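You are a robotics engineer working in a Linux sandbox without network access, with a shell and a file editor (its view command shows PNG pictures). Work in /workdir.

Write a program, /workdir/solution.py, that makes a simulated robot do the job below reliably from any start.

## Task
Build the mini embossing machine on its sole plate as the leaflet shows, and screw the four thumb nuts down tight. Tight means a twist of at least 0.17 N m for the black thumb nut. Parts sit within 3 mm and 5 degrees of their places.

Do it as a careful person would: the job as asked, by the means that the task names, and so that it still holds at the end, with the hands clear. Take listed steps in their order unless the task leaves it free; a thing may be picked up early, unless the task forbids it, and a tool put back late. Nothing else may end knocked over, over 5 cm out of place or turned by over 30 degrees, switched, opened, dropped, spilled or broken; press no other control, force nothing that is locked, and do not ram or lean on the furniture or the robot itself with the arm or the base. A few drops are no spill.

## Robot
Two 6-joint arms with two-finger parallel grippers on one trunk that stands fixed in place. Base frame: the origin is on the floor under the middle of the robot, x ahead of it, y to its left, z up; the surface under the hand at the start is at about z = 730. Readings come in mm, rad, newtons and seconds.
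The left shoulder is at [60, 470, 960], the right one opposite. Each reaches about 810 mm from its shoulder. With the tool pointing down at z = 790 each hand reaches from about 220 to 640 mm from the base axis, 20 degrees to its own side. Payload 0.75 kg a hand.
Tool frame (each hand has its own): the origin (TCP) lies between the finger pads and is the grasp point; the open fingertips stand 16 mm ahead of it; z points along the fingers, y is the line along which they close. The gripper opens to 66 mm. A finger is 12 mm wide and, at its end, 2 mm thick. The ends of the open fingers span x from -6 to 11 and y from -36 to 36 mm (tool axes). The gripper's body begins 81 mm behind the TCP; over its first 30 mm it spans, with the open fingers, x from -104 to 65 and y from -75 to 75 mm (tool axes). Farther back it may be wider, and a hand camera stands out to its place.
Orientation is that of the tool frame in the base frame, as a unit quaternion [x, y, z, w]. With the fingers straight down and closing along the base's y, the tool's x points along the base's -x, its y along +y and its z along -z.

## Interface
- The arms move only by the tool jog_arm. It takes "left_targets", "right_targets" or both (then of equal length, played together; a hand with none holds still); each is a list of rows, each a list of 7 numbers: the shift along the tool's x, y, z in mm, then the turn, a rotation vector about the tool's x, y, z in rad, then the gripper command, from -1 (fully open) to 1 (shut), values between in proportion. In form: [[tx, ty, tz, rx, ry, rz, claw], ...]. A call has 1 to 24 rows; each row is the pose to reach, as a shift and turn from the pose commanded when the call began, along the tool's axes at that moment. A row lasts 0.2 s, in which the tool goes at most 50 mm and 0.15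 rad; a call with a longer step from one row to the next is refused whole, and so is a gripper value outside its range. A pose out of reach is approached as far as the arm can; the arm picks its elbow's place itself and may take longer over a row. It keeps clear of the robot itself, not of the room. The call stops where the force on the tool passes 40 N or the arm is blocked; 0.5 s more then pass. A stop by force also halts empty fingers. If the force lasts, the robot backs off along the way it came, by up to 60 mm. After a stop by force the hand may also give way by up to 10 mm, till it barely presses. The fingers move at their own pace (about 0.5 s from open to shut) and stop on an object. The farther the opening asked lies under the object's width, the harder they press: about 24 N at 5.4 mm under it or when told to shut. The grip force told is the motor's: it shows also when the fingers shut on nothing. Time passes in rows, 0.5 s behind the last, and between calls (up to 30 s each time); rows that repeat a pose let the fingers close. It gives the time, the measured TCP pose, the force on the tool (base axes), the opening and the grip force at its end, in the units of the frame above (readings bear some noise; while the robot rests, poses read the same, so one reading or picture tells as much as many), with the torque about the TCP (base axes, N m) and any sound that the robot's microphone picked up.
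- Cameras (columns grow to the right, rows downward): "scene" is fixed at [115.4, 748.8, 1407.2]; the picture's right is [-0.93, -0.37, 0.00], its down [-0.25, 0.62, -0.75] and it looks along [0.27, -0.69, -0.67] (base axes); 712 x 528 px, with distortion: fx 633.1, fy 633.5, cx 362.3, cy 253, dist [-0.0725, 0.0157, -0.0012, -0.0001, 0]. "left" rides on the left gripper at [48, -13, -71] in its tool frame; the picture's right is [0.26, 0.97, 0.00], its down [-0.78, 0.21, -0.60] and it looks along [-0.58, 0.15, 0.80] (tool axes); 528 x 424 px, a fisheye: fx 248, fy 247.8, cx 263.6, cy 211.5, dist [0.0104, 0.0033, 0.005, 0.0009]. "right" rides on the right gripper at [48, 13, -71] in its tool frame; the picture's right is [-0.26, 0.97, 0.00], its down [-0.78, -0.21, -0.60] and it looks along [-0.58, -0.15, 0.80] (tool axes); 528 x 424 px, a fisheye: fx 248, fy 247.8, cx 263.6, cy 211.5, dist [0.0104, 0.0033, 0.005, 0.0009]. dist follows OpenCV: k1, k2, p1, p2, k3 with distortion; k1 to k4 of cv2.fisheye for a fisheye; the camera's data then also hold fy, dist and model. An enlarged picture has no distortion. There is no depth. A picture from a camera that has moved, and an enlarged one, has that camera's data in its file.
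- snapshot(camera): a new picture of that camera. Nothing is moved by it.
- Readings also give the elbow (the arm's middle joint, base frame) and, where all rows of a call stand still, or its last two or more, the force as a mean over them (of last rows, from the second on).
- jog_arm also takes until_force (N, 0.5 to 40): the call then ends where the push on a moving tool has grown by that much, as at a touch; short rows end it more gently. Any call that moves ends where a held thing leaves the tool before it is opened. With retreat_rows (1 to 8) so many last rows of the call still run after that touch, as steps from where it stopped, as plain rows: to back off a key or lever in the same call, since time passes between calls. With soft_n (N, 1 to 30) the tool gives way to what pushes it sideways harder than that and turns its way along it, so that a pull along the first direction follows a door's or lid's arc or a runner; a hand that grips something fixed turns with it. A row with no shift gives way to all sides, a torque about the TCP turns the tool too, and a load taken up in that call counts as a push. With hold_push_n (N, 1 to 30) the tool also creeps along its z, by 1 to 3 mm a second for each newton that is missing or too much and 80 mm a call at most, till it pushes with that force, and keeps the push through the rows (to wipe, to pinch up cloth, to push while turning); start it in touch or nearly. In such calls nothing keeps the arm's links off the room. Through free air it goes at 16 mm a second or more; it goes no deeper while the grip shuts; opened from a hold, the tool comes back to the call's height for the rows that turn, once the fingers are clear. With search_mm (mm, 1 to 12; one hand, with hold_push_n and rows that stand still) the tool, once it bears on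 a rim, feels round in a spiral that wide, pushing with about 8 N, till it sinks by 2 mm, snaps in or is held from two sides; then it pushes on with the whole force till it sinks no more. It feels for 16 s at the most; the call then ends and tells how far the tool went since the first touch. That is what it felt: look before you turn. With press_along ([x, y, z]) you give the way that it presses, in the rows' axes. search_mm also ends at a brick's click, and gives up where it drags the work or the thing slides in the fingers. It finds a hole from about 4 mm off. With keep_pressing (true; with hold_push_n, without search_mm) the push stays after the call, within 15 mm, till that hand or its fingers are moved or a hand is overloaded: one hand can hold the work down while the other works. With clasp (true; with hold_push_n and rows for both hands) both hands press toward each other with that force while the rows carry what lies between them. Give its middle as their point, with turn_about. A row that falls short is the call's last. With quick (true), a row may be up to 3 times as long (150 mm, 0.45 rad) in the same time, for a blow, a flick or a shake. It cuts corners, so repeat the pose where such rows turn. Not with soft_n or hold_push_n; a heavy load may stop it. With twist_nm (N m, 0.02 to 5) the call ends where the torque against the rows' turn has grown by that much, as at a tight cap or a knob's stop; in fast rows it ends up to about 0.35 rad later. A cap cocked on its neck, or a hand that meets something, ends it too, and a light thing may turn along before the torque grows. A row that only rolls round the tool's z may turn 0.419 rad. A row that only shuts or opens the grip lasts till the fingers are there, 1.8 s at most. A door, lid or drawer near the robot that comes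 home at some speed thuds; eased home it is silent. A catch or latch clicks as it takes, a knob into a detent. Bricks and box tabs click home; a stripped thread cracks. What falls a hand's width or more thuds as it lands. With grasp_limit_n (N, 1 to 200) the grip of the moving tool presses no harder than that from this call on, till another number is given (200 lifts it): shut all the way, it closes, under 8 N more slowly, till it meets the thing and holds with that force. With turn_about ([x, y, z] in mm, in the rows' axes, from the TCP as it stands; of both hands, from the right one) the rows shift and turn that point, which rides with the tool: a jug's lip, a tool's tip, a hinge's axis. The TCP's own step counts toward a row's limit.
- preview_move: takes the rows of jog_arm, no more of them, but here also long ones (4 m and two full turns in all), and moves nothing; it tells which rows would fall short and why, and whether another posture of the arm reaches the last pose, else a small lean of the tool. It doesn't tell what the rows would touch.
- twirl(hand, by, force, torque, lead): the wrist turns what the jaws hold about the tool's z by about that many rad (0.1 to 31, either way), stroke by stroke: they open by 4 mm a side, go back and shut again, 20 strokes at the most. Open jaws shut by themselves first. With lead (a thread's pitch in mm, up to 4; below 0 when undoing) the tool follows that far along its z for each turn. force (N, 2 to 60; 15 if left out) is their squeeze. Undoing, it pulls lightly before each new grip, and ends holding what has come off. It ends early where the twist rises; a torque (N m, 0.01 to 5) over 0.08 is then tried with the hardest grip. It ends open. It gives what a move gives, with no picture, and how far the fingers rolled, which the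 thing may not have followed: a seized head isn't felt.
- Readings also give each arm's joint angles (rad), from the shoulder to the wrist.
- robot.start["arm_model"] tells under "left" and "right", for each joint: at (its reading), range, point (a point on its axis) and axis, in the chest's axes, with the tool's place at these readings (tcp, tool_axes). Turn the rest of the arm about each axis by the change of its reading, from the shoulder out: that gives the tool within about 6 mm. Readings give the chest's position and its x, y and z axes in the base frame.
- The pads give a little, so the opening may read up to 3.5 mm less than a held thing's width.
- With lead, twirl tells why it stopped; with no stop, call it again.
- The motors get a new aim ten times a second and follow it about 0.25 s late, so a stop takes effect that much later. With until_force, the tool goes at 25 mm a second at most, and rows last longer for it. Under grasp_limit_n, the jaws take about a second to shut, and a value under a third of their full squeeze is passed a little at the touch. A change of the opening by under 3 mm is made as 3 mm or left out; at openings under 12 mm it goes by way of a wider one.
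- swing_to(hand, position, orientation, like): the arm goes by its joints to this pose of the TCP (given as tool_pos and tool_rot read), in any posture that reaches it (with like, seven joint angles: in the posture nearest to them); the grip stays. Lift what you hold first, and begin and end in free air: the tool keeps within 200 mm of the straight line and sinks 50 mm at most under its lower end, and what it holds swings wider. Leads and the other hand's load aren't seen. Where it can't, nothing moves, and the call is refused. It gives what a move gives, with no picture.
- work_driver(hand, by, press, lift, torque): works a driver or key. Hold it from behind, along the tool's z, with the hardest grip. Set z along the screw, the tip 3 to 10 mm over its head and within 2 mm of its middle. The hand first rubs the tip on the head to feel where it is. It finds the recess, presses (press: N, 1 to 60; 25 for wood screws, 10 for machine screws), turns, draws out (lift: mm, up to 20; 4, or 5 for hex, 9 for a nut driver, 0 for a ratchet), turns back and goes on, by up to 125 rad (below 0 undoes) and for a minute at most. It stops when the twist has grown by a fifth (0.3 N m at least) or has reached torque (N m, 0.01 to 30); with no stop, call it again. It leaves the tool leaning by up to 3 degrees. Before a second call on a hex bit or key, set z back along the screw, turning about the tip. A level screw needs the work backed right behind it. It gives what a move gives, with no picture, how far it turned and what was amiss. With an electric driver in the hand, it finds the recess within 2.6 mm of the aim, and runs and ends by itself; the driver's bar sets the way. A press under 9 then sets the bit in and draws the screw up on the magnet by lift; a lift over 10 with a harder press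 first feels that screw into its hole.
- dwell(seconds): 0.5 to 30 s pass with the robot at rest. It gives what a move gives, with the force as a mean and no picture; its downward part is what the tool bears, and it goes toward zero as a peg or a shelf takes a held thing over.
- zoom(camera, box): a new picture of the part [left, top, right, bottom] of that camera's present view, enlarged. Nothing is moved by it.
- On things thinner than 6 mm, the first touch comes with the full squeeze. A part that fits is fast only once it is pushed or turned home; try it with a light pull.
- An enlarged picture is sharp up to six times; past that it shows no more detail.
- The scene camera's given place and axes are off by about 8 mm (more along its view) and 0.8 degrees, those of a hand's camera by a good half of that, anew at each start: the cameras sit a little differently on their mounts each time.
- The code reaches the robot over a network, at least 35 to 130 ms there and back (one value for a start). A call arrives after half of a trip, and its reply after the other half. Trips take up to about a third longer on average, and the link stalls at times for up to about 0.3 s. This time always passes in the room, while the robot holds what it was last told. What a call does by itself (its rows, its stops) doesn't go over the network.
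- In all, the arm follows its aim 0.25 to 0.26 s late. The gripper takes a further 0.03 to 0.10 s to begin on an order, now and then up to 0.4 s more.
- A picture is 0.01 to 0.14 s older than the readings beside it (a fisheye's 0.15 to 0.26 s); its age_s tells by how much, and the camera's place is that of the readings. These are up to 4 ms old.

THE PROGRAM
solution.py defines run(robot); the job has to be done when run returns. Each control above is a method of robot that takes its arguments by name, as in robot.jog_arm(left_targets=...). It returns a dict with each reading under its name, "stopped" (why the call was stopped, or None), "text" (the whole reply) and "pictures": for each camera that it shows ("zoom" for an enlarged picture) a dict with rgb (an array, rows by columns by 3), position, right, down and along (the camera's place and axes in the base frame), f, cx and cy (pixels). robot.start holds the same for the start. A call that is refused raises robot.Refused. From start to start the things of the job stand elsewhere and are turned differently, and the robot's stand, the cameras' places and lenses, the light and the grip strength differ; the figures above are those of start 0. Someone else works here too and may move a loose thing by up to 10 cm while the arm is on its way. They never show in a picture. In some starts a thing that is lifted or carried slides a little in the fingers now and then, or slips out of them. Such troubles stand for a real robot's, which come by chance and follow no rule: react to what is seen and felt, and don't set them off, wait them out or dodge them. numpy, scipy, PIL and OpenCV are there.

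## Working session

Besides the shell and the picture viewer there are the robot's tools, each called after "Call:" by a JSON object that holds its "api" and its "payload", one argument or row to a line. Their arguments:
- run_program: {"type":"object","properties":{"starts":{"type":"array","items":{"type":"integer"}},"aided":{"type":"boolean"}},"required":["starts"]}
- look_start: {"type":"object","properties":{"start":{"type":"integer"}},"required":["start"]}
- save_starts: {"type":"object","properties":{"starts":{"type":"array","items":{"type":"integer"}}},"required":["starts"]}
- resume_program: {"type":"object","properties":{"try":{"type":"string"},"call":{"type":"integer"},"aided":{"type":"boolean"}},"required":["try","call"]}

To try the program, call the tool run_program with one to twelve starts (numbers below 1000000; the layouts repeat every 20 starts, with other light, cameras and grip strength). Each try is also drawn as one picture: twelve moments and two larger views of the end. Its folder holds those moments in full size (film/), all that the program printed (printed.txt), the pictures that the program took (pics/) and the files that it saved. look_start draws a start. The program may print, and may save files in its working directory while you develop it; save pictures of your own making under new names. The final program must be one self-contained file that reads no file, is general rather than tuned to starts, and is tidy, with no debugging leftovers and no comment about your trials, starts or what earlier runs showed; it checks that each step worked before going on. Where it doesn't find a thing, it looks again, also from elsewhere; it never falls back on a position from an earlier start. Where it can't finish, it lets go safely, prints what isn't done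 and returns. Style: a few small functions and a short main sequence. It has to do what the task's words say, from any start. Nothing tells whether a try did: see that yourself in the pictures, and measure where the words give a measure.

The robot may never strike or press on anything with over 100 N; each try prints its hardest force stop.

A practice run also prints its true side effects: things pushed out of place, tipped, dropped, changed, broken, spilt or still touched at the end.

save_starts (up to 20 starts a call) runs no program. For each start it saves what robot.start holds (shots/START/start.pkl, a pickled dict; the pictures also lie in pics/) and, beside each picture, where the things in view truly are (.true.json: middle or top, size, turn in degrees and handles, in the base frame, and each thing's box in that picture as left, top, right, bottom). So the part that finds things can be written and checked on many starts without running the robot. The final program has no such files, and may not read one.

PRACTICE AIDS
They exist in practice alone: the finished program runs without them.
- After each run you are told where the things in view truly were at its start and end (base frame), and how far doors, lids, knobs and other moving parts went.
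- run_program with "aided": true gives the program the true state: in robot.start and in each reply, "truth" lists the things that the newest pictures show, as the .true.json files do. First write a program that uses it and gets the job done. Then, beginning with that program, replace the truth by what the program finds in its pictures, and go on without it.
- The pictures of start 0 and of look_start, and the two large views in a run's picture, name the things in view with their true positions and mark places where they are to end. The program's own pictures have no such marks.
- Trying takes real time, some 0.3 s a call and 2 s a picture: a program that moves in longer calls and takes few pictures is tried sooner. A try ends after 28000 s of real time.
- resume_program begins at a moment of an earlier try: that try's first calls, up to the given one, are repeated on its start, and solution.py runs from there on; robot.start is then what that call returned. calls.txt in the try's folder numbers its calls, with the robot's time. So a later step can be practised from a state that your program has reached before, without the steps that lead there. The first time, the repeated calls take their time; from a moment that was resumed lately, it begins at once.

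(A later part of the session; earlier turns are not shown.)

```bash
cd /workdir; cat src/i_moves.py src/j_main.py
```

```text
# ---------------------------------------------------------------- moving parts

NEAR_REACHES = 20, 14, 10, 7, 5, 3, 3
NUT_TURNS, NUT_TWIST = 5.8, .22
SUNK_ON, ON_TOP = 108, 109.4
RUB = np.insert(np.vstack([[0, 0], ring(1.5, 5)[[0, 2, 4, 1, 3]], [0, 0]]), 2, -4, axis=1)


def span(kind):
    """How many mm a close picture of a part should take in."""
    return 1.15 * norm(np.ptp(kind.shape.corners, axis=0)) + 25


def nearest(kind, place, like):
    """Of the poses that look the same as a place, the one nearest to another."""
    places = place @ kind.same
    place = places[gap(like, places)[1].argmin()]
    return place @ pose(turn=kind.axis * vector(inv(place) @ like)[3:])


def confirm(bench, arm, part):
    """Looks closely at a part. Gives it as it truly lies, if that is about where it was seen."""
    kind = part.kind
    arm.look()
    picture = bench.close_up(arm, part.middle, span(kind) + 20)
    if on_plate(part.middle):
        match = fit(picture, kind.shape, part.place, FREE / 3)
    else:
        match = identify(picture, kind, part.middle, [part.place])
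    seen = Part(kind, nearest(kind, match.place, part.place))
    bench.forget(part)
    if match.share > LIKELY and norm(seen.middle - part.middle) < 6 and gap(seen.place, part.place)[1] < 10:
        return seen
    if match.share > SURE:
        bench.sightings.append(seen)
    raise Trouble(f'the {kind.name} is not where it was seen')


def withdraw(bench, arm, opening, part):
    """Lets go of a part and takes the hand away."""
    arm.load = np.zeros((0, 3))
    arm.grip(opening)
    above, near = way_in(arm, Hold(arm.tool, opening, None, None), np.vstack([bench.obstacles(), part.skin], dtype=np.float32))
    if arm.insist(arm.solve(np.vstack([line(arm.tool, near), line(near, above)])), pace=12):
        arm.grip(OPEN)


def lower(arm, tool):
    """Goes straight down to a pose in stages, the first one short. False if it sticks."""
    drop = arm.tool[2, 3] - tool[2, 3]
    for height in [*np.arange(drop - 11, 5, -18), 0]:
        stage = pose(height * Z) @ tool
        if not arm.move(stage, pace=6) or arm.tool[2, 3] - stage[2, 3] > 4.5:
            return False
    return arm.settle(tool, within=1, tries=1)


class Carry:
    """A part in a hand, from its picking up on."""

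    def __init__(self, bench, part, seats):
        self.bench, self.kind = bench, part.kind
        plan = plan_pick(bench, part, seats)
        if plan is None:
            bench.forget(part)
            raise Trouble(f'no grasp takes the {part.kind.name} to its seat')
        self.arm, hold, self.grasp, self.width, self.direct = plan
        bench.attempt = self.arm, hold.tool
        above, near = way_in(self.arm, hold, bench.obstacles())
        bench.use(self.arm).travel(above)
        seen = confirm(bench, self.arm, part)
        shift = seen.place @ inv(part.place)
        self.origin = Hold(shift @ hold.tool, hold.opening, shift @ hold.place, None)
        self.seize(seen, shift @ near)

    def seize(self, part, near):
        arm, (tool, opening, place, _) = self.arm, self.origin
        arm.opening, as_it_lay = opening, nearest(self.kind, part.place, place)
        if arm.move(pose(15 * Z) @ near, pace=20) and arm.settle(pose(15 * Z) @ near, within=1.2, tries=2) and arm.follow(
                arm.solve(np.vstack([line(arm.tool, near), line(near, tool)])), pace=7) and arm.settle(tool, within=1.2, tries=3):
            arm.grip(0)
        if arm.opening or not -3.5 < arm.width - self.width < 3.5 + .4 * gap(as_it_lay, place)[1]:
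            withdraw(self.bench, arm, opening, part)
            raise Trouble(f'the fingers missed the {self.kind.name}')
        guesses = [self.squared(inv(arm.tool) @ place), inv(arm.tool) @ as_it_lay]
        arm.load = apply(guesses[0], self.kind.shape.corners)
        arm.insist(arm.solve(line(arm.tool, arm.raised(tool, rise_of(part)))), pace=12)
        self.measure(guesses)

    def squared(self, held):
        """A pose in the hand, with the pinched faces brought flat onto the pads."""
        held = pose(PAD, np.cross((held @ self.grasp)[:3, 1], Y)) @ pose(-PAD) @ held
        return pose(-apply(held @ self.grasp, PAD) * Y) @ held

    def check(self):
        if self.arm.width < self.width - 4:
            self.arm.load, self.bench.lost_at = np.zeros((0, 3)), self.arm.tool[:2, 3]
            self.arm.grip(OPEN)
            raise Trouble(f'the {self.kind.name} slipped out of the fingers')

    def measure(self, guesses):
        """Finds how the part sits between the fingers: square to them, unless it is plainly not."""
        self.check()
        arm, shape = self.arm, self.kind.shape
        picture = self.bench.close_up(arm, apply(arm.tool @ guesses[0], shape.middle), span(self.kind))
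        axes = np.kron(np.eye(2), arm.tool[:3, :3])
        slips = combos(pose([0 * Z, 6 * Z]), pose(PAD), spin(Y, np.array([0, -14, 14])), pose(-PAD), guesses)
        match = best_of(fit(picture, shape, arm.tool @ guess, axes * [4, .7, 4, .03, .15, .03], NEAR_REACHES) for guess in slips)
        self.held = inv(arm.tool) @ match.place
        if gap(self.held, self.squared(self.held))[1] < 4:
            match = fit(picture, shape, arm.tool @ self.squared(self.held), axes * [2, .7, 2, .006, .1, .012], NEAR_REACHES[3:])
            self.held = inv(arm.tool) @ match.place
        arm.load = apply(self.held, shape.corners)

    def bring_over(self, seats):
        """Carries the part to over a seat or a stopover. Gives the hold in which to let go."""
        for _ in range(4):
            hold = plan_put(self.bench, self.arm, self.kind, self.held, seats, self.direct)
            if hold is None:
                raise Trouble(f'the {self.kind.name} is not held in a way that gets it to its seat')
            planned, self.direct, self.bench.attempt = self.held, hold.seat is not None, (self.arm, hold.tool)
            self.arm.travel(pose(rise_of(Part(self.kind, hold.place)) * Z) @ hold.tool)
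            self.arm.look()
            self.measure([planned])
            distance, angle = gap(planned, self.held)
            if distance < 2.5 and angle < 4:
                break
        return hold._replace(tool=hold.place @ inv(self.held))

    def insert(self, hold):
        """Brings the part down into its seat, by feel where it sticks. False if it has not gone in."""
        arm, kind = self.arm, self.kind
        mouth = pose((kind.rim + 4 - hold.place[2, 3]) * Z) @ hold.tool
        arm.move(pose(3 * Z) @ mouth, pace=15)
        arm.settle(mouth, within=.7)
        if kind is NUT:
            return self.start_thread(hold)
        if lower(arm, hold.tool) and hold.place[2, 3] < kind.rim - 5:
            return True
        self.check()
        arm.feel_down()
        self.measure([self.held])
        place = arm.tool @ self.held
        return place[2, 3] < kind.rim - 3.5 and norm(place[:2, 3] - hold.place[:2, 3]) < 4 and tilt(kind, place, hold.place) < 8

    def start_thread(self, hold):
        """Rubs a nut on its rod till it sinks on, then turns it as far as the wrist goes. False if it stays on top."""
        arm = self.arm
        for shift in RUB:
            arm.move(pose(shift) @ hold.tool, pace=6)
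            place = arm.tool @ self.held
            if place[2, 3] < SUNK_ON:
                break
        self.check()
        if place[2, 3] > ON_TOP:
            return False
        tools = pose(place[:3, 3] - hold.place[:3, 3] - 2.5 * Z) @ hold.place @ spin(Z, -np.arange(0, 2 * FIRST_TURN + 1, 5)) @ inv(self.held)
        reach = np.r_[np.isfinite(awkwardness(arm, np.array([tools[:-1], tools[1:]]))), False]
        arm.follow(arm.solve(tools[:FIRST_TURN // 5 + 1 + reach[FIRST_TURN // 5:].argmin()]))
        return True

    def set_down(self, seats):
        """Brings the part down at a seat or a stopover, and gives that hold."""
        for _ in range(6):
            hold = self.bring_over(seats)
            if hold.seat is None:
                self.arm.move(pose(14 * Z) @ hold.tool, pace=15)
                self.arm.settle(pose(11 * Z) @ hold.tool, within=2)
            if lower(self.arm, hold.tool) if hold.seat is None else self.insert(hold):
                self.check()
                return hold
            self.bench.note_mishap()
            self.arm.move(pose(rise_of(Part(self.kind, hold.place)) * Z) @ hold.tool, pace=12)
            self.measure([self.held])
        raise Trouble(f'the {self.kind.name} does not go down')

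    def put_back(self):
        tool, opening, place, _ = self.origin
        part = Part(self.kind, place)
        self.arm.travel(pose(rise_of(part) * Z) @ tool)
        lower(self.arm, tool)
        withdraw(self.bench, self.arm, opening, part)
        self.bench.sightings.append(part)


def tilt(kind, place, like):
    return gap(nearest(kind, place, like), like)[1]


def is_seated(kind, place, seat):
    offset = apply(place, kind.shape.middle) - apply(seat, kind.shape.middle)
    if kind is NUT:
        return norm(offset[:2]) < 3 and offset[2] < 10 and place[2, 2] > .97
    if kind is CRANKED:
        return norm(place[:3, 3] - seat[:3, 3]) < 3 and place[1, 1] > np.cos(np.radians(4.5))
    return norm(offset) < 3 and tilt(kind, place, seat) < 4.5


def inspect(bench, arm, kind, seat):
    """The best match for a part that was let go at or over a seat, from nearby or else from above.
    One view tells the distance poorly, so the seat has a say in that."""
    middle, matches, views = apply(seat, kind.shape.middle), [], []
    for again in range(3):
        if again:
            arm.view(middle, 200, unlike=views)
        views.append(arm.joints)
        arm.look()
        picture = bench.close_up(arm, middle, span(kind) + 20)
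        heights = [height for height in (0, 4, 8, 16, 24, 32, 44, 56, 70) if seat[2, 3] + height < kind.rim + 15]
        match = best_of(fit(picture, kind.shape, pose(height * Z) @ seat, FREE / 2, NEAR_REACHES[1:]) for height in heights)
        sight = middle - picture.camera[:3, 3]
        share = np.clip((middle - apply(match.place, kind.shape.middle)) @ sight / (sight @ sight), -.01, .01)
        matches.append(match._replace(place=pose(share * sight) @ match.place))
        if match.share > LIKELY and is_seated(kind, matches[-1].place, seat):
            return matches[-1]
    return best_of(matches)


def screw_down(bench, seat, height):
    """Turns a nut that stands so high over its seat, stroke by stroke, till it resists in two strokes running.
    Gives the arm, whether the nut resisted, and the turns made."""
    arm, stroke = plan_stroke(bench, seat)
    middle = reached = len(stroke) // 2
    hold = Hold(pose(height * Z) @ stroke[middle], STROKE_OPENING, None, None)
    above, near = way_in(arm, hold, bench.obstacles())
    bench.use(arm).travel(above)
    arm.look()
    arm.opening = STROKE_OPENING
    arm.insist(arm.solve(np.vstack([line(arm.tool, near), line(near, hold.tool)])), pace=10)
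    turns, stops = 0, 0
    while turns < height + 2.5 and stops < 2:
        tools = pose(max(height - turns, 0) * Z) @ stroke
        arm.opening = STROKE_OPENING
        arm.insist(arm.solve(tools[reached::-1]))
        arm.settle(tools[0], within=2, tries=2)
        arm.opening = 0
        arm.follow(arm.solve(tools), twist_nm=NUT_TWIST)
        reached = gap(arm.tool, tools)[1].argmin()
        turns, stops = turns + max(reached, 4) / 72, (stops + 1) * ('torque' in (arm.stopped or ''))
        if abs(arm.width - 23) > 3:
            break
    arm.opening = STROKE_OPENING
    arm.insist(arm.solve(tools[np.linspace(reached, middle, 22).astype(int)]))
    withdraw(bench, arm, STROKE_OPENING, Part(NUT, seat))
    return arm, stops == 2, turns


def tighten(bench, seat):
    """Screws a nut down till it resists and is seen to be low."""
    height = NUT_TURNS
    for _ in range(3):
        arm, resists, turns = screw_down(bench, seat, height)
        match = inspect(bench, arm, NUT, seat)
        height = np.clip(match.place[2, 3] - seat[2, 3] - .5, 0, height) if match.share > LIKELY else max(height - turns, 0)
        if resists and height < 2:
            return
    print('A thumb nut may not be tight.')


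def move_part(bench, part, seats):
    """One move of a loose part: into a seat, or to a stopover on its way there."""
    carry = Carry(bench, part, seats)
    arm, kind = carry.arm, part.kind
    try:
        hold = carry.set_down(seats)
    except Trouble:
        carry.check()
        carry.put_back()
        raise
    part = Part(kind, hold.place if hold.seat is None else arm.tool @ carry.held)
    withdraw(bench, arm, hold.opening, part)
    if hold.seat is None:
        part.stopping = True
        bench.sightings.append(part)
        return
    match = inspect(bench, arm, kind, hold.seat)
    if match.share > LIKELY and is_seated(kind, match.place, hold.seat):
        bench.built.append(Part(kind, hold.seat))
        if kind is NUT:
            tighten(bench, hold.seat)
        return
    bench.lost_at = part.middle[:2]
    if match.share > LIKELY:
        bench.sightings.append(Part(kind, match.place))
    raise Trouble(f'the {kind.name} does not sit in its place')


def build_in(bench, kind, seats):
    """Brings parts of a kind to these seats, the outermost first."""
    for _ in range(8 * len(seats) + 1):
        free = [seat for seat in seats if all(norm(apply(seat, kind.shape.middle) - part.middle) > 3 for part in bench.built)]
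        if not free:
            return
        try:
            parts = bench.find(kind)
            if not parts:
                break
            move_part(bench, max(parts, key=lambda part: (part.share > SURE, part.stopping, abs(part.middle[1]))), free)
        except Trouble as trouble:
            bench.note_mishap()
            print(f'Trying again: {trouble}.')
    raise Trouble(f'the {kind.name} could not be built in')


def run(robot):
    bench = Bench(robot)
    try:
        bench.survey()
        for kind, seats in LEAFLET:
            build_in(bench, kind, seats)
    except (Trouble, robot.Refused) as trouble:
        left = [kind.name for kind in KINDS if sum(part.kind is kind for part in bench.built) < kind.count]
        print(f'Stopped: {trouble}. Not built in: {", ".join(left)}.')
    for arm in bench.arms:
        arm.park()
```

```bash
cd /workdir; cat src/d_arm.py; cat devrun.py dev.py sub.py
```

```text
# ---------------------------------------------------------------- the arms

UPPER_ARM, FOREARM, HAND = 305.9, 300, 200
LIMITS = np.array([[-2.9, .18, .38, -2.95, .3, -2.95], [2.9, 2.6, 2.4, 2.95, 2.1, 2.95]])
PLAY, SHOULDER = np.array([2.8, 19, 5.5, 2.2, 3.8, 3]) / 1000, np.eye(6)[1]
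OPEN = 66
SAFE_HEIGHT = 138
HAND_BOXES = np.array([[[-21, -76, -103], [21, 76, -76]], [[-34, -45, -230], [34, 45, -96]],
                       [[36, -32, -130], [73, 32, -64]], [[0, -32, -140], [73, 32, -94]],
                       [[-111, -26, -140], [0, 26, -97]]], np.float32)
HAND_BODY = np.vstack([lattice(*box.T) for box in HAND_BOXES])
STAND_CORNER, STAND_ROOM, SIDE_ROOM = np.array([40, -205]), 100, 605
# Spread of the calibration's numbers: shoulder place and tilt, joint offsets, camera mount.
SPREAD = np.r_[100, 100, 8, .005, .005, .02, .012, .012, .04, .04, .04, 4, 4, 7, .008, .008, .008]


def forward(joints):
    """Tool poses, from the shoulder, for azimuth, elevation, elbow bend and the wrist's roll, pitch and roll."""
    out = np.eye(4)
    for k, (axis, length) in enumerate(zip((Z, -Y, Y, X, Y, X), (0, UPPER_ARM, FOREARM, 0, HAND, 0))):
        out = out @ pose(turn=joints[..., k, None] * axis) @ pose(length * X)
    return out @ spin(Y, 90)


def inverse(tools):
    x, y, z, place = (tools[..., :3, k] for k in range(4))
    wrist = place - HAND * z
    azimuth = np.arctan2(wrist[..., 1], wrist[..., 0])
    bend = np.arccos(np.clip(((wrist ** 2).sum(-1) - UPPER_ARM ** 2 - FOREARM ** 2) / (2 * UPPER_ARM * FOREARM), -1, 1))
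    elevation = (np.arctan2(wrist[..., 2], norm(wrist[..., :2], axis=-1))
                 + np.arctan2(FOREARM * np.sin(bend), UPPER_ARM + FOREARM * np.cos(bend)))
    rise = elevation - bend
    fore = np.stack([np.cos(rise) * np.cos(azimuth), np.cos(rise) * np.sin(azimuth), np.sin(rise)], -1)
    side = np.stack([-np.sin(azimuth), np.cos(azimuth), 0 * azimuth], -1)
    return np.stack([azimuth, elevation, bend, np.arctan2((z * side).sum(-1), (z * np.cross(side, fore)).sum(-1)),
                     np.arccos(np.clip((z * fore).sum(-1), -1, 1)),
                     np.arctan2((y * fore).sum(-1), -(x * fore).sum(-1))], -1)


def finger(opening, sign, length=70):
    """Corners of a finger, in the tool's frame."""
    return np.array([[TIP[0] + x * (4.5 + .35 * back), sign * (opening / 2 + y), TIP[2] - back]
                     for back in (0, length) for x in (-1, 1) for y in (.115 * back, min(2 + .49 * back, 28.5))])


FINGERS = {sign: Shape([finger(0, sign)]) for sign in (-1, 1)}


def hand_corners(opening):
    return np.vstack([finger(opening, -1), finger(opening, 1), HAND_BODY])


class Arm:
    """One arm with its camera. It takes and gives true poses in the world."""

    def __init__(self, robot, side):
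        self.robot, self.side, start = robot, side, robot.start
        self.shoulder = np.add(start['chest position'], start['arm_model'][side]['point'][1])
        self.expected = np.r_[self.shoulder - (450, 0, 730 - TABLE), np.zeros(14)]
        self.errors, self.local, self.fixes = self.expected.copy(), np.eye(4), []
        self.opening, self.asked, self.load, self.play = OPEN, OPEN, np.zeros((0, 3)), np.zeros(6)
        self.mishaps = []
        self.update(start)
        data = start['pictures'][side]
        camera = pose(data['position'] - self.shoulder,
                      Rotation.from_matrix(np.array([data['right'], data['down'], data['along']]).T).as_rotvec())
        self.given_mount = inv(self.read) @ camera
        self.lens = Picture(data, self.camera)

    def update(self, reply):
        def reading(name):
            return np.array(reply[f'{self.side}_{name}'], float)
        self.read = pose(reading('tool_pos') - self.shoulder, Rotation.from_quat(reading('tool_rot')).as_rotvec())
        self.joints, self.width = inverse(self.read), float(reading('width'))
        self.force, self.moment, self.stopped = reading('wrist_force'), reading('moment'), reply['stopped']

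    def model(self, joints, errors):
        return pose(errors[:3], [*errors[3:5], 0]) @ forward(joints + errors[5:11])

    def mount(self, errors):
        return self.given_mount @ pose(errors[11:14], errors[14:])

    @property
    def tool(self):
        return self.local @ self.model(self.joints, self.errors)

    @property
    def camera(self):
        return self.tool @ self.mount(self.errors)

    def solve(self, tools):
        """The joint readings at which the tool truly stands at these poses."""
        return inverse(inv(self.local @ pose(self.errors[:3], [*self.errors[3:5], 0])) @ tools) - self.errors[5:11]

    def slack(self, tools):
        """How far (rad) a stack of poses is inside the joints' limits, or the like for the hand's room
        from the robot's stand and from what stands beside the table."""
        joints = self.solve(tools)
        slack = np.minimum(joints - LIMITS[0], LIMITS[1] - joints).min(-1)
        good = slack > -.1
        body = apply(tools[good], HAND_BODY)
        room = norm((body[..., ::2] - self.errors[:3:2] - STAND_CORNER).clip(0), axis=-1) - STAND_ROOM
        slack[good] = np.minimum(slack[good], np.minimum(room, SIDE_ROOM - abs(body[..., 1])).min(-1) / 100)
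        return slack

    def calibrate(self, afresh=False):
        """Fits the arm's errors to all camera poses that the grid gave. The first of them tells which cell is which."""
        joints, seen = map(np.array, zip(*self.fixes))

        def misfit(errors, spread):
            cameras = self.model(joints, errors) @ self.mount(errors)
            shift = seen[:, :3, 3] - cameras[:, :3, 3]
            shift[1:, :2] = wrap(shift[1:, :2])
            shift[1:, :2] /= spread
            return np.r_[shift.ravel() / .5, vector(inv(cameras) @ seen)[:, 3:].ravel() / .0025,
                         (errors - self.expected) / SPREAD]
        for spread in (1e3, 10, 3, 1) if afresh else (1,):
            self.errors = least_squares(misfit, self.errors, x_scale=SPREAD, args=(spread,), max_nfev=25 if afresh else 4,
                                        loss='soft_l1' if spread > 10 else 'cauchy', f_scale=2).x

    def picture(self, data):
        picture = Picture(data, self.camera)
        picture.blockers = [(shape, self.tool @ pose(sign * self.width / 2 * Y)) for sign, shape in FINGERS.items()]
        return picture

    def snapshot(self):
        return self.picture(self.robot.snapshot(camera=self.side)['pictures'][self.side])

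    def look(self):
        """Takes a picture and lets the grid in it correct where the arm believes it is."""
        picture = self.snapshot()
        if fit_grid(picture, rough=False) or fit_grid(picture, rough=True):
            if gap(picture.camera, self.camera)[0] < 6:
                self.fixes.append((self.joints, picture.camera))
                self.calibrate()
                self.local = picture.camera @ inv(self.model(self.joints, self.errors) @ self.mount(self.errors))
        picture.camera = self.lens.camera = self.camera
        return picture

    def zoom(self, point, span):
        """An enlarged picture of so many mm around a point."""
        self.lens.camera = self.camera
        half = np.clip(self.lens.focal[0] * span / 2 / norm(point - self.camera[:3, 3]), 36, 170)
        middle = np.clip(self.lens.project(point), half, np.array(self.lens.rgb.shape[1::-1]) - half)
        box = [int(v) for v in np.r_[middle, middle].round() + int(half) * np.array([-1, -1, 1, 1])]
        return self.picture(self.robot.zoom(camera=self.side, box=box)['pictures']['zoom'])

    def jog(self, rows, **options):
        """Plays rows of shifts and turns. A change of the opening comes first."""
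        rows = rows if self.opening == self.asked else [np.zeros(6), *rows]
        targets = [[*map(float, row), float(1 - 2 * self.opening / OPEN)] for row in rows]
        self.asked = self.opening
        self.update(self.robot.jog_arm(**{f'{self.side}_targets': targets}, **options))

    def follow(self, path, pace=40, **options):
        """Drives through joint readings, at most so many mm a row. False if it was stopped.
        The command runs ahead of each joint by the play that the joint's friction leaves."""
        path = np.vstack([self.joints, path])
        progress = np.r_[0, np.cumsum(abs(np.diff(path, axis=0)).max(1) + 1e-9)]
        marks = np.linspace(0, progress[-1], int(progress[-1] / .004) + 2)
        path = np.array([np.interp(marks, progress, angles) for angles in path.T]).T
        radius = (UPPER_ARM * np.cos(path[:, 1]) + FOREARM * np.cos(path[:, 1] - path[:, 2]))[:, None]
        bands, plays = PLAY * np.where(SHOULDER, .5 + radius / 1050, 1), [self.play]
        for step, band in zip(np.diff(path, axis=0), bands):
            plays.append(np.clip(plays[-1] + step * band / .002, -band, band))
        aim, ahead = forward(self.joints + self.play), forward(path + plays)
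        gone, k = np.r_[0, np.cumsum(norm(np.diff(forward(path)[:, :3, 3], axis=0), axis=1))], 0
        while k < len(path) - 1:
            steps, rows = vector(inv(aim) @ ahead), [np.zeros(6)]
            while k < len(path) - 1 and len(rows) < 23 and norm(rows[-1][3:]) < 2.7:
                sizes = norm((steps[k + 1:] - rows[-1]).reshape(-1, 2, 3), axis=2) / [46, .14]
                k += max(np.r_[(sizes > 1).any(1) | (gone[k + 1:] - gone[k] > pace), True].argmax(), 1)
                rows.append(steps[k])
            self.jog(rows[1:] + rows[-1:], **options)
            aim = aim @ pose(rows[-1][:3], rows[-1][3:])
            if self.stopped:
                self.play = -SHOULDER * (radius[k] - 290) / 15000
                return False
        play = inverse(aim) - self.joints
        play += .5 * np.clip(plays[-1] - play, -.008, .008) * (abs(plays[-1]) > .9 * bands[-1])
        self.play = np.clip(play, -bands[-1] - .01, bands[-1] + .01)
        return True

    def move(self, tool, **options):
        """A straight move."""
        return self.follow(self.solve(line(self.tool, tool)), **options)

    def insist(self, path, **options):
        """Drives through free air. The joints' friction alone can stop the arm, so it goes on from where it got to."""
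        for _ in range(3):
            if self.follow(path, **options):
                return True
            if 'force' not in self.stopped:
                break
            path = path[abs(path - self.joints).max(1).argmin():]
        return False

    def feel_down(self):
        """Feels round with a held part that bears on a rim, and pushes it in."""
        self.jog(np.zeros((2, 6)), hold_push_n=4, search_mm=5, press_along=(-self.tool[2, :3]).tolist())
        self.play = 0 * self.play

    def settle(self, tool, within=.6, tries=5):
        """Corrects the pose till the soft joints have brought the tool there."""
        for _ in range(tries):
            distance, angle = gap(self.tool, tool)
            if max(distance, angle * .7) < within or not self.move(tool, pace=25):
                break
        return not self.stopped

    def lowest(self, tools):
        return apply(tools, np.vstack([hand_corners(OPEN), self.load]))[..., 2].min(-1)

    def raised(self, tool, by):
        """The pose lifted, and drawn in where the arm needs that."""
        inward = unit((self.errors[:3] - tool[:3, 3] + HAND * tool[:3, 2]) * [1, 1, 0])
        choices = pose(np.arange(0, 100, 2)[:, None] * inward + by * Z) @ tool
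        return choices[(self.solve(choices)[:, 2] > LIMITS[0, 2] - .04).argmax()]

    def travel(self, tool):
        """Goes up, over everything on the table and down to a pose."""
        if max(gap(self.tool, tool)) < 10 and self.move(tool, pace=20):
            return
        start, end = (self.raised(place, max(SAFE_HEIGHT - self.lowest(place), 0)) for place in (self.tool, tool))
        shares = np.linspace(0, 1, 300)[:, None]
        for hump in np.arange(0, .8, .04):
            over = self.solve(start) * (1 - shares) + self.solve(end) * shares
            over[:, 1:3] += hump * np.sin(np.pi * shares) ** .7 * [1, .6]
            if self.lowest(self.model(over[::6], self.errors)).min() > SAFE_HEIGHT - 6:
                break
        path = np.vstack([self.solve(line(self.tool, start)), over])
        if not (self.insist(path) and (gap(end, tool)[0] < 1 or self.insist(self.solve(line(self.tool, tool)), pace=30))):
            raise Trouble(f'the {self.side} arm met something on its way')

    def grip(self, opening):
        self.opening = opening
        self.jog(np.zeros((1, 6)))

    def viewpoints(self, point, distance):
        """Poses in reach from which the camera sees a point from above, clear of the fingers, and their slants."""
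        ray = self.lens.rays(self.lens.centre - [0, 55])
        aimed = pose(turn=np.cross(ray, Z) / norm(ray[:2]) * np.arccos(ray[2])) @ inv(self.mount(self.errors))
        slants = np.radians(np.vstack([[0, 0], ring(12, 8), ring(24, 8), ring(36, 12)]))
        tools = combos(pose(point, np.c_[slants, 0 * slants[:, 0]]), spin(Z, np.arange(0, 360, 20)),
                       pose(distance * Z, np.pi * X) @ aimed)
        good = (self.slack(tools) > .12) & (self.lowest(tools) > SAFE_HEIGHT - 10)
        return tools[good], np.repeat(norm(slants, axis=1), 18)[good]

    def view(self, point, distance=260, unlike=()):
        """Goes to see a point: steeply and with little travel, or else as unlike some earlier joint readings as may be."""
        for farther in (0, 30, 60):
            tools, slants = self.viewpoints(np.asarray(point, float), distance + farther)
            if len(tools):
                joints = self.solve(tools)
                cost = 6 * slants + abs(joints - self.joints).max(1)
                for earlier in unlike:
                    cost += 8 * np.exp(-norm((joints - earlier) * [0, 0, 0, 1.5, 1.5, .7], axis=1))
                self.travel(tools[cost.argmin()])
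                return True
        return False

    def park(self):
        sign = np.sign(self.shoulder[1])
        home = np.array([-.3 * sign, 1.3, 1.5, 0, 1.2, np.clip(self.joints[5], -2.5, 2.5)])
        if abs(self.joints - home).max() > .15:
            self.travel(self.model(home, self.errors))
"""helpers for dev solutions"""
import sys,os,time,traceback
import dev,machine as m,numpy as np
from machine import *
from explib import start_no
NAME={'teal bearing block':TEAL,'cream bearing block':CREAM,'orange bearing block':ORANGE,'plain steel roller':PLAIN,'roller with crank':CRANKED,'cream feed bed':BED,'teal machine hood':HOOD,'black thumb nut':NUT}
def guarded(f,seconds=1500):
    def run(robot):
        robot=dev.hook(m,robot,seconds); t0=time.time(); dev.LOGF=open('log.txt','w',buffering=1); dev.ROBOT=robot
        try: f(robot)
        except BaseException as e:
            dev.LOGF.write(traceback.format_exc()); print('EXC',repr(e)[:150])
        finally:
            dev.save(); print('real',round(time.time()-t0),'cpu',round(time.process_time()))
    return run
def compare(b,n):
    out=[]; tr=[t for t in dev.things(n) if t['name'] in NAME]
    for p in b.loose:
        c=[t for t in tr if NAME[t['name']] is p.kind]; tilt=np.degrees(np.arccos(p.place[2,2].clip(-1,1)))
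        if not c: continue
        t=min(c,key=lambda t:norm(t['at']-p.middle)); d=norm(t['at']-p.middle)
        if d>4 or p.share<.68 or min(abs(tilt-t['tilt']),abs(180-tilt-t['tilt']) if p.kind in(CREAM,) else 99)>7 and p.kind is not PLAIN: out.append(f'{p.kind.name[:6]} {p.share:.2f} d{d:.0f} tilt {tilt:.0f}/{t["tilt"]}')
    return len(b.loose),out

def note(*a):
    dev.LOGF.write(f'[{dev.ROBOT.n} t={dev.ROBOT.t:.0f}] '+' '.join(str(x) for x in a)+'\n')
def v6(T): v=vector(T); return np.r_[v[:3],np.degrees(v[3:])].round(1)
def lean(T): return round(float(np.degrees(np.arccos(-T[2,2].clip(-1,1)))))
def instrument():
    import builtins
    def wrap(o,name,after=None,before=None):
        f=getattr(o,name)
        def g(*a,**k):
            if before: before(*a,**k)
            r=f(*a,**k)
            if after: after(r,*a,**k)
            return r
        setattr(o,name,g)
    def jog(r,arm,rows,**k):
        dev.ROBOT.grip=dev.ROBOT.last[arm.side+'_grasp_force']; t=dev.ROBOT.last.get('text',''); snd=[l for l in t.split('\n') if any(w in l.lower() for w in('sound','heard','thud','crack','click','short'))]
        note('   jog',arm.side[0],len(rows),'tip',apply(arm.tool,PAD).round(1),'lean',lean(arm.tool),'w',arm.width,'F',arm.force,'M',arm.moment,arm.stopped or '',*snd)
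    wrap(m.Arm,'jog',jog)
    def fol(r,arm,path,pace=40,**k): dev.CTRL.append((dev.ROBOT.n,arm.side,bool(r),pace,arm.opening,*arm.before,path[-1].copy(),arm.joints.copy(),arm.play.copy(),len(path)))
    wrap(m.Arm,'follow',fol,lambda arm,*a,**k:setattr(arm,'before',(arm.joints.copy(),arm.play.copy())))
    def fit(r,p,shape,start,*a,**k):
        for e in dev.PICS[-3:]:
            if e['ref']() is p and r.evidence>e.get('evidence',-1e9): e.update(evidence=r.evidence,share=r.share,place=r.place,kind=[k for k in KINDS if k.shape is shape][:1])
    wrap(m,'fit',fit)
    wrap(m,'plan_pick',lambda r,b,part,seats: note('PICK',part.kind.name,part.middle.round(),f'share {part.share:.2f} tilt',lean(-part.place),r and (r[0].side,'lean',lean(r[1].tool),'w',float(r[3]),'open',float(r[1].opening),'cost',round(float(b.dev[0]),1),'seat' if b.dev[1].seat is not None else 'stop','skew',round(float(tilt(part.kind,r[1].place,part.place))))),lambda *a:dev.TAG.__setitem__(0,'confirm'))
    wrap(m,'plan_put',lambda r,*a: note('PUT',r and (r.place[:3,3].round(),'lean',lean(r.tool),'seat' if r.seat is not None else 'stop')))
    wrap(m,'confirm',lambda r,b,arm,part: note(' confirm',v6(inv(part.place)@r.place),f"share {dev.PICS[-1]['share']:.2f}"))
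    wrap(m.Carry,'measure',lambda r,c,g: note(' held',v6(inv(g[0])@c.held),f"share {dev.PICS[-1].get('share',0):.2f}"),lambda *a:dev.TAG.__setitem__(0,'held'))
    wrap(m,'inspect',lambda r,b,arm,kind,place: note(' inspect',v6(inv(place)@r.place),f'share {r.share:.2f}'),lambda *a:dev.TAG.__setitem__(0,'inspect'))
    wrap(m,'lower',lambda r,arm,tool: note(' lower',r,(arm.tool[:3,3]-tool[:3,3]).round(1)))
    wrap(m.Carry,'insert',lambda r,c,hold: note(' insert',r,v6(inv(hold.place)@c.arm.tool@c.held)))
    wrap(m.Arm,'feel_down',lambda r,arm: note(' FELT',[l for l in dev.ROBOT.last['text'].split('\n') if 'first touch' in l]))
    wrap(m.Carry,'start_thread',lambda r,c,hold: note(' THREAD',r,(c.arm.tool@c.held)[:3,3].round(1)))
    wrap(m,'screw_down',lambda r,*a: note(' screwed',r[1:]))
    wrap(m,'plan_stroke',lambda r,*a: note('STROKE',r[0].side,5*len(r[1])-5,'lean',lean(r[1][0])))
    wrap(m.Bench,'scan',None,lambda b,spot,*a,**k:(dev.TAG.__setitem__(0,'scan'),note('scan',np.round(spot),*[x.name for x in (a[0] if a else [])])))
    def mark(b,*a):
        pr=builtins.print; builtins.print=note
        try: dev.checkpoint(dev.ROBOT,'',b); dev.save()
        finally: builtins.print=pr
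    wrap(m,'move_part',None,mark)
    wrap(m.Bench,'survey',lambda r,b: note('SURVEY',*compare(b,start_no())))
    def say(*a):
        note('SAY',*a)
        if not a[0].startswith('Trying'): print(*a)
    m.print=say
def probe(bench,seat):
    arm,stroke=m.plan_stroke(bench,seat); k0=max(len(stroke)//2-6,0)
    hold=Hold(stroke[k0],STROKE_OPENING,None,None); above,near=way_in(arm,hold,bench.obstacles())
    bench.use(arm).travel(above); arm.look(); arm.opening=STROKE_OPENING
    arm.follow(arm.solve(np.vstack([line(arm.tool,near),line(near,hold.tool)])),pace=10); arm.settle(hold.tool,within=1.2); arm.grip(0)
    from explib import true_plate
    out=[]
    for k in range(k0,min(k0+13,len(stroke))):
        arm.follow(arm.solve(stroke[k:k+1])); mz=arm.moment[2]
        arm.snapshot(); t=[t for t in dev.ROBOT.last.get('truth',[]) if 'nut' in t['name'] and norm(np.array(t['centre'][:2])-true_plate()[:2]-seat[:2,3])<8]
        out.append(f"{mz:.2f}/{t[0]['yaw'] if t else 0:.0f}")
    note('PROBE',seat[:2,3],'lean',lean(arm.tool),'grip',dev.ROBOT.grip,*out)
    withdraw(bench,arm,STROKE_OPENING,Part(NUT,seat))
def full(resume=None,seconds=4500,upto=None,probing=False,screw=True):
    def f(robot):
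        instrument()
        if probing:
            tg=m.tighten
            def tighten(b,seat): tg(b,seat); probe(b,seat)
            m.tighten=tighten
        if not screw: m.tighten=lambda *a:None
        if upto: m.LEAFLET=m.LEAFLET[:upto]
        if resume:
            b=dev.restore(robot,*(resume[start_no()] if isinstance(resume,dict) else resume))
            for a in b.arms: a.update(robot.start) if a.side+'_tool_pos' in robot.start else None
            b.survey=lambda:None; cls=m.Bench; m.Bench=lambda r:b; b.__class__=cls
            del b.survey; cls.survey=lambda s:None
        m.run(robot); note('END'); print('sim',round(robot.t))
    return guarded(f,seconds)
import numpy as np,pickle
np.set_printoptions(precision=2,suppress=True,linewidth=200)
import glob
def source(): return ''.join(open(f).read() for f in sorted(glob.glob('/workdir/src/*.py')))
def load():
    import types,sys
    open('/workdir/machine.py','w').write(source()); sys.modules.pop('machine',None)
    import machine; return machine
class Fake:
    def __init__(s,n): s.start=pickle.load(open(f'/workdir/shots/{n}/start.pkl','rb'))


import json,cv2,os,time,signal,traceback
class Proxy:
    """counts calls, so that logged pictures can be matched with pics/NNN_*.png"""
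    def __init__(s,robot): s.r=robot; s.start=robot.start; s.Refused=robot.Refused; s.n=0; s.t=0; s.last=robot.start
    def __getattr__(s,name):
        def f(**kw):
            s.n+=1; out=getattr(s.r,name)(**kw); s.t=out.get('time_s',s.t); s.last=out; return out
        return f
PICS=[]; TAG=['']; CTRL=[]
def hook(m,robot,seconds):
    def stop(*a): raise SystemExit('watchdog')
    signal.signal(signal.SIGALRM,stop); signal.alarm(seconds)
    P=Proxy(robot)
    for name in ('snapshot','zoom'):
        def wrap(f,name=name):
            def g(arm,*a,**k):
                p=f(arm,*a,**k); p.n=P.n; p.file=f'{P.n:03d}_{"zoom" if name=="zoom" else arm.side}'
                PICS.append(dict(file=p.file,side=arm.side,tag=TAG[0],camera=p.camera,opening=arm.width,tool=arm.tool,joints=arm.joints,ref=__import__('weakref').ref(p))); return p
            return g
        setattr(m.Arm,name,wrap(getattr(m.Arm,name)))
    look=m.Arm.look
    def look2(arm):
        p=look(arm); PICS[-1].update(camera=p.camera,tool=arm.tool); return p
    m.Arm.look=look2
    return P
def save(**extra): pickle.dump(dict(pics=[{k:v for k,v in p.items() if k!='ref'} for p in PICS],ctrl=CTRL,**extra),open('log.pkl','wb'))
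def log(run):
    L=pickle.load(open(f'/workdir/runs/{run}/log.pkl','rb'))
    files=sorted([f[:-5] for f in glob.glob(f'/workdir/runs/{run}/pics/*.json') if '/000_' not in f and '.true' not in f],key=lambda f:int(f.split('/')[-1].split('_')[0]))
    assert len(files)>=len(L['pics']),(len(files),len(L['pics']))
    for e,f in zip(L['pics'],files[len(files)-len(L['pics']):]): e['path']=f; e['run']=run
    return L
def picture(m,e):
    f=e['path']; d=json.load(open(f+'.json')); d['rgb']=cv2.imread(f+'.png')[:,:,::-1].copy()
    p=m.Picture(d,e['camera']); p.entry=e; p.blockers=[(sh,e['tool']@m.pose(sg*e['opening']/2*m.Y)) for sg,sh in m.FINGERS.items()]; return p
def checkpoint(robot,name,state):
    import copyreg
    class P(pickle.Pickler):
        def persistent_id(s,o): return 'robot' if isinstance(o,Proxy) else None
    with open(f'state_{robot.n}.pkl','wb') as f: P(f).dump(state)
    print(f'[checkpoint {name}: call {robot.n}, t={robot.t:.0f}]')
def restore(robot,run,call):
    class U(pickle.Unpickler):
        def persistent_load(s,i): return robot
    robot.n=call
    return U(open(f'/workdir/runs/{run}/state_{call}.pkl','rb')).load()
def things(n):
    from explib import true_plate
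    out=[]
    for f in glob.glob(f'/workdir/shots/{n%20}/pics/*.true.json'):
        for t in json.load(open(f))['things']:
            if not any(o['name']==t['name'] and o['centre']==t['centre'] for o in out): out.append(t)
    for t in out: t['at']=np.array(t['centre'])-true_plate(n)
    return out
def draw(m,p,items,k=1,im=None,col=(0,0,255)):
    if im is None: im=cv2.resize(p.rgb[:,:,::-1],None,fx=k,fy=k,interpolation=cv2.INTER_CUBIC)
    for sh,T in items:
        i=sh.edges(m.apply(np.linalg.inv(T),p.camera[:3,3]))
        a,b=[(p.project(m.apply(T,sh.middles[i]+sg*sh.steps[i]*.3))+.5)*k-.5 for sg in(-1,1)]
        for u,v in zip(a,b):
            if np.abs(u).max()<5000 and np.abs(v).max()<5000: cv2.line(im,tuple((u*16).astype(int)),tuple((v*16).astype(int)),col,1,cv2.LINE_AA,4)
    return im
if __name__=='__main__': load()
def sub(f,a,b):
    f={'a':'a_geometry','b':'b_shapes','c':'c_pictures','d':'d_arm','e':'e_finding','f':'f_fitting','g':'g_bench','h':'h_planning','i':'i_moves','j':'j_main'}.get(f,f)
    if '.' not in f: f=f'/workdir/src/{f}.py'
    s=open(f).read(); assert s.count(a)==1,(f,s.count(a),a); open(f,'w').write(s.replace(a,b,1))
```

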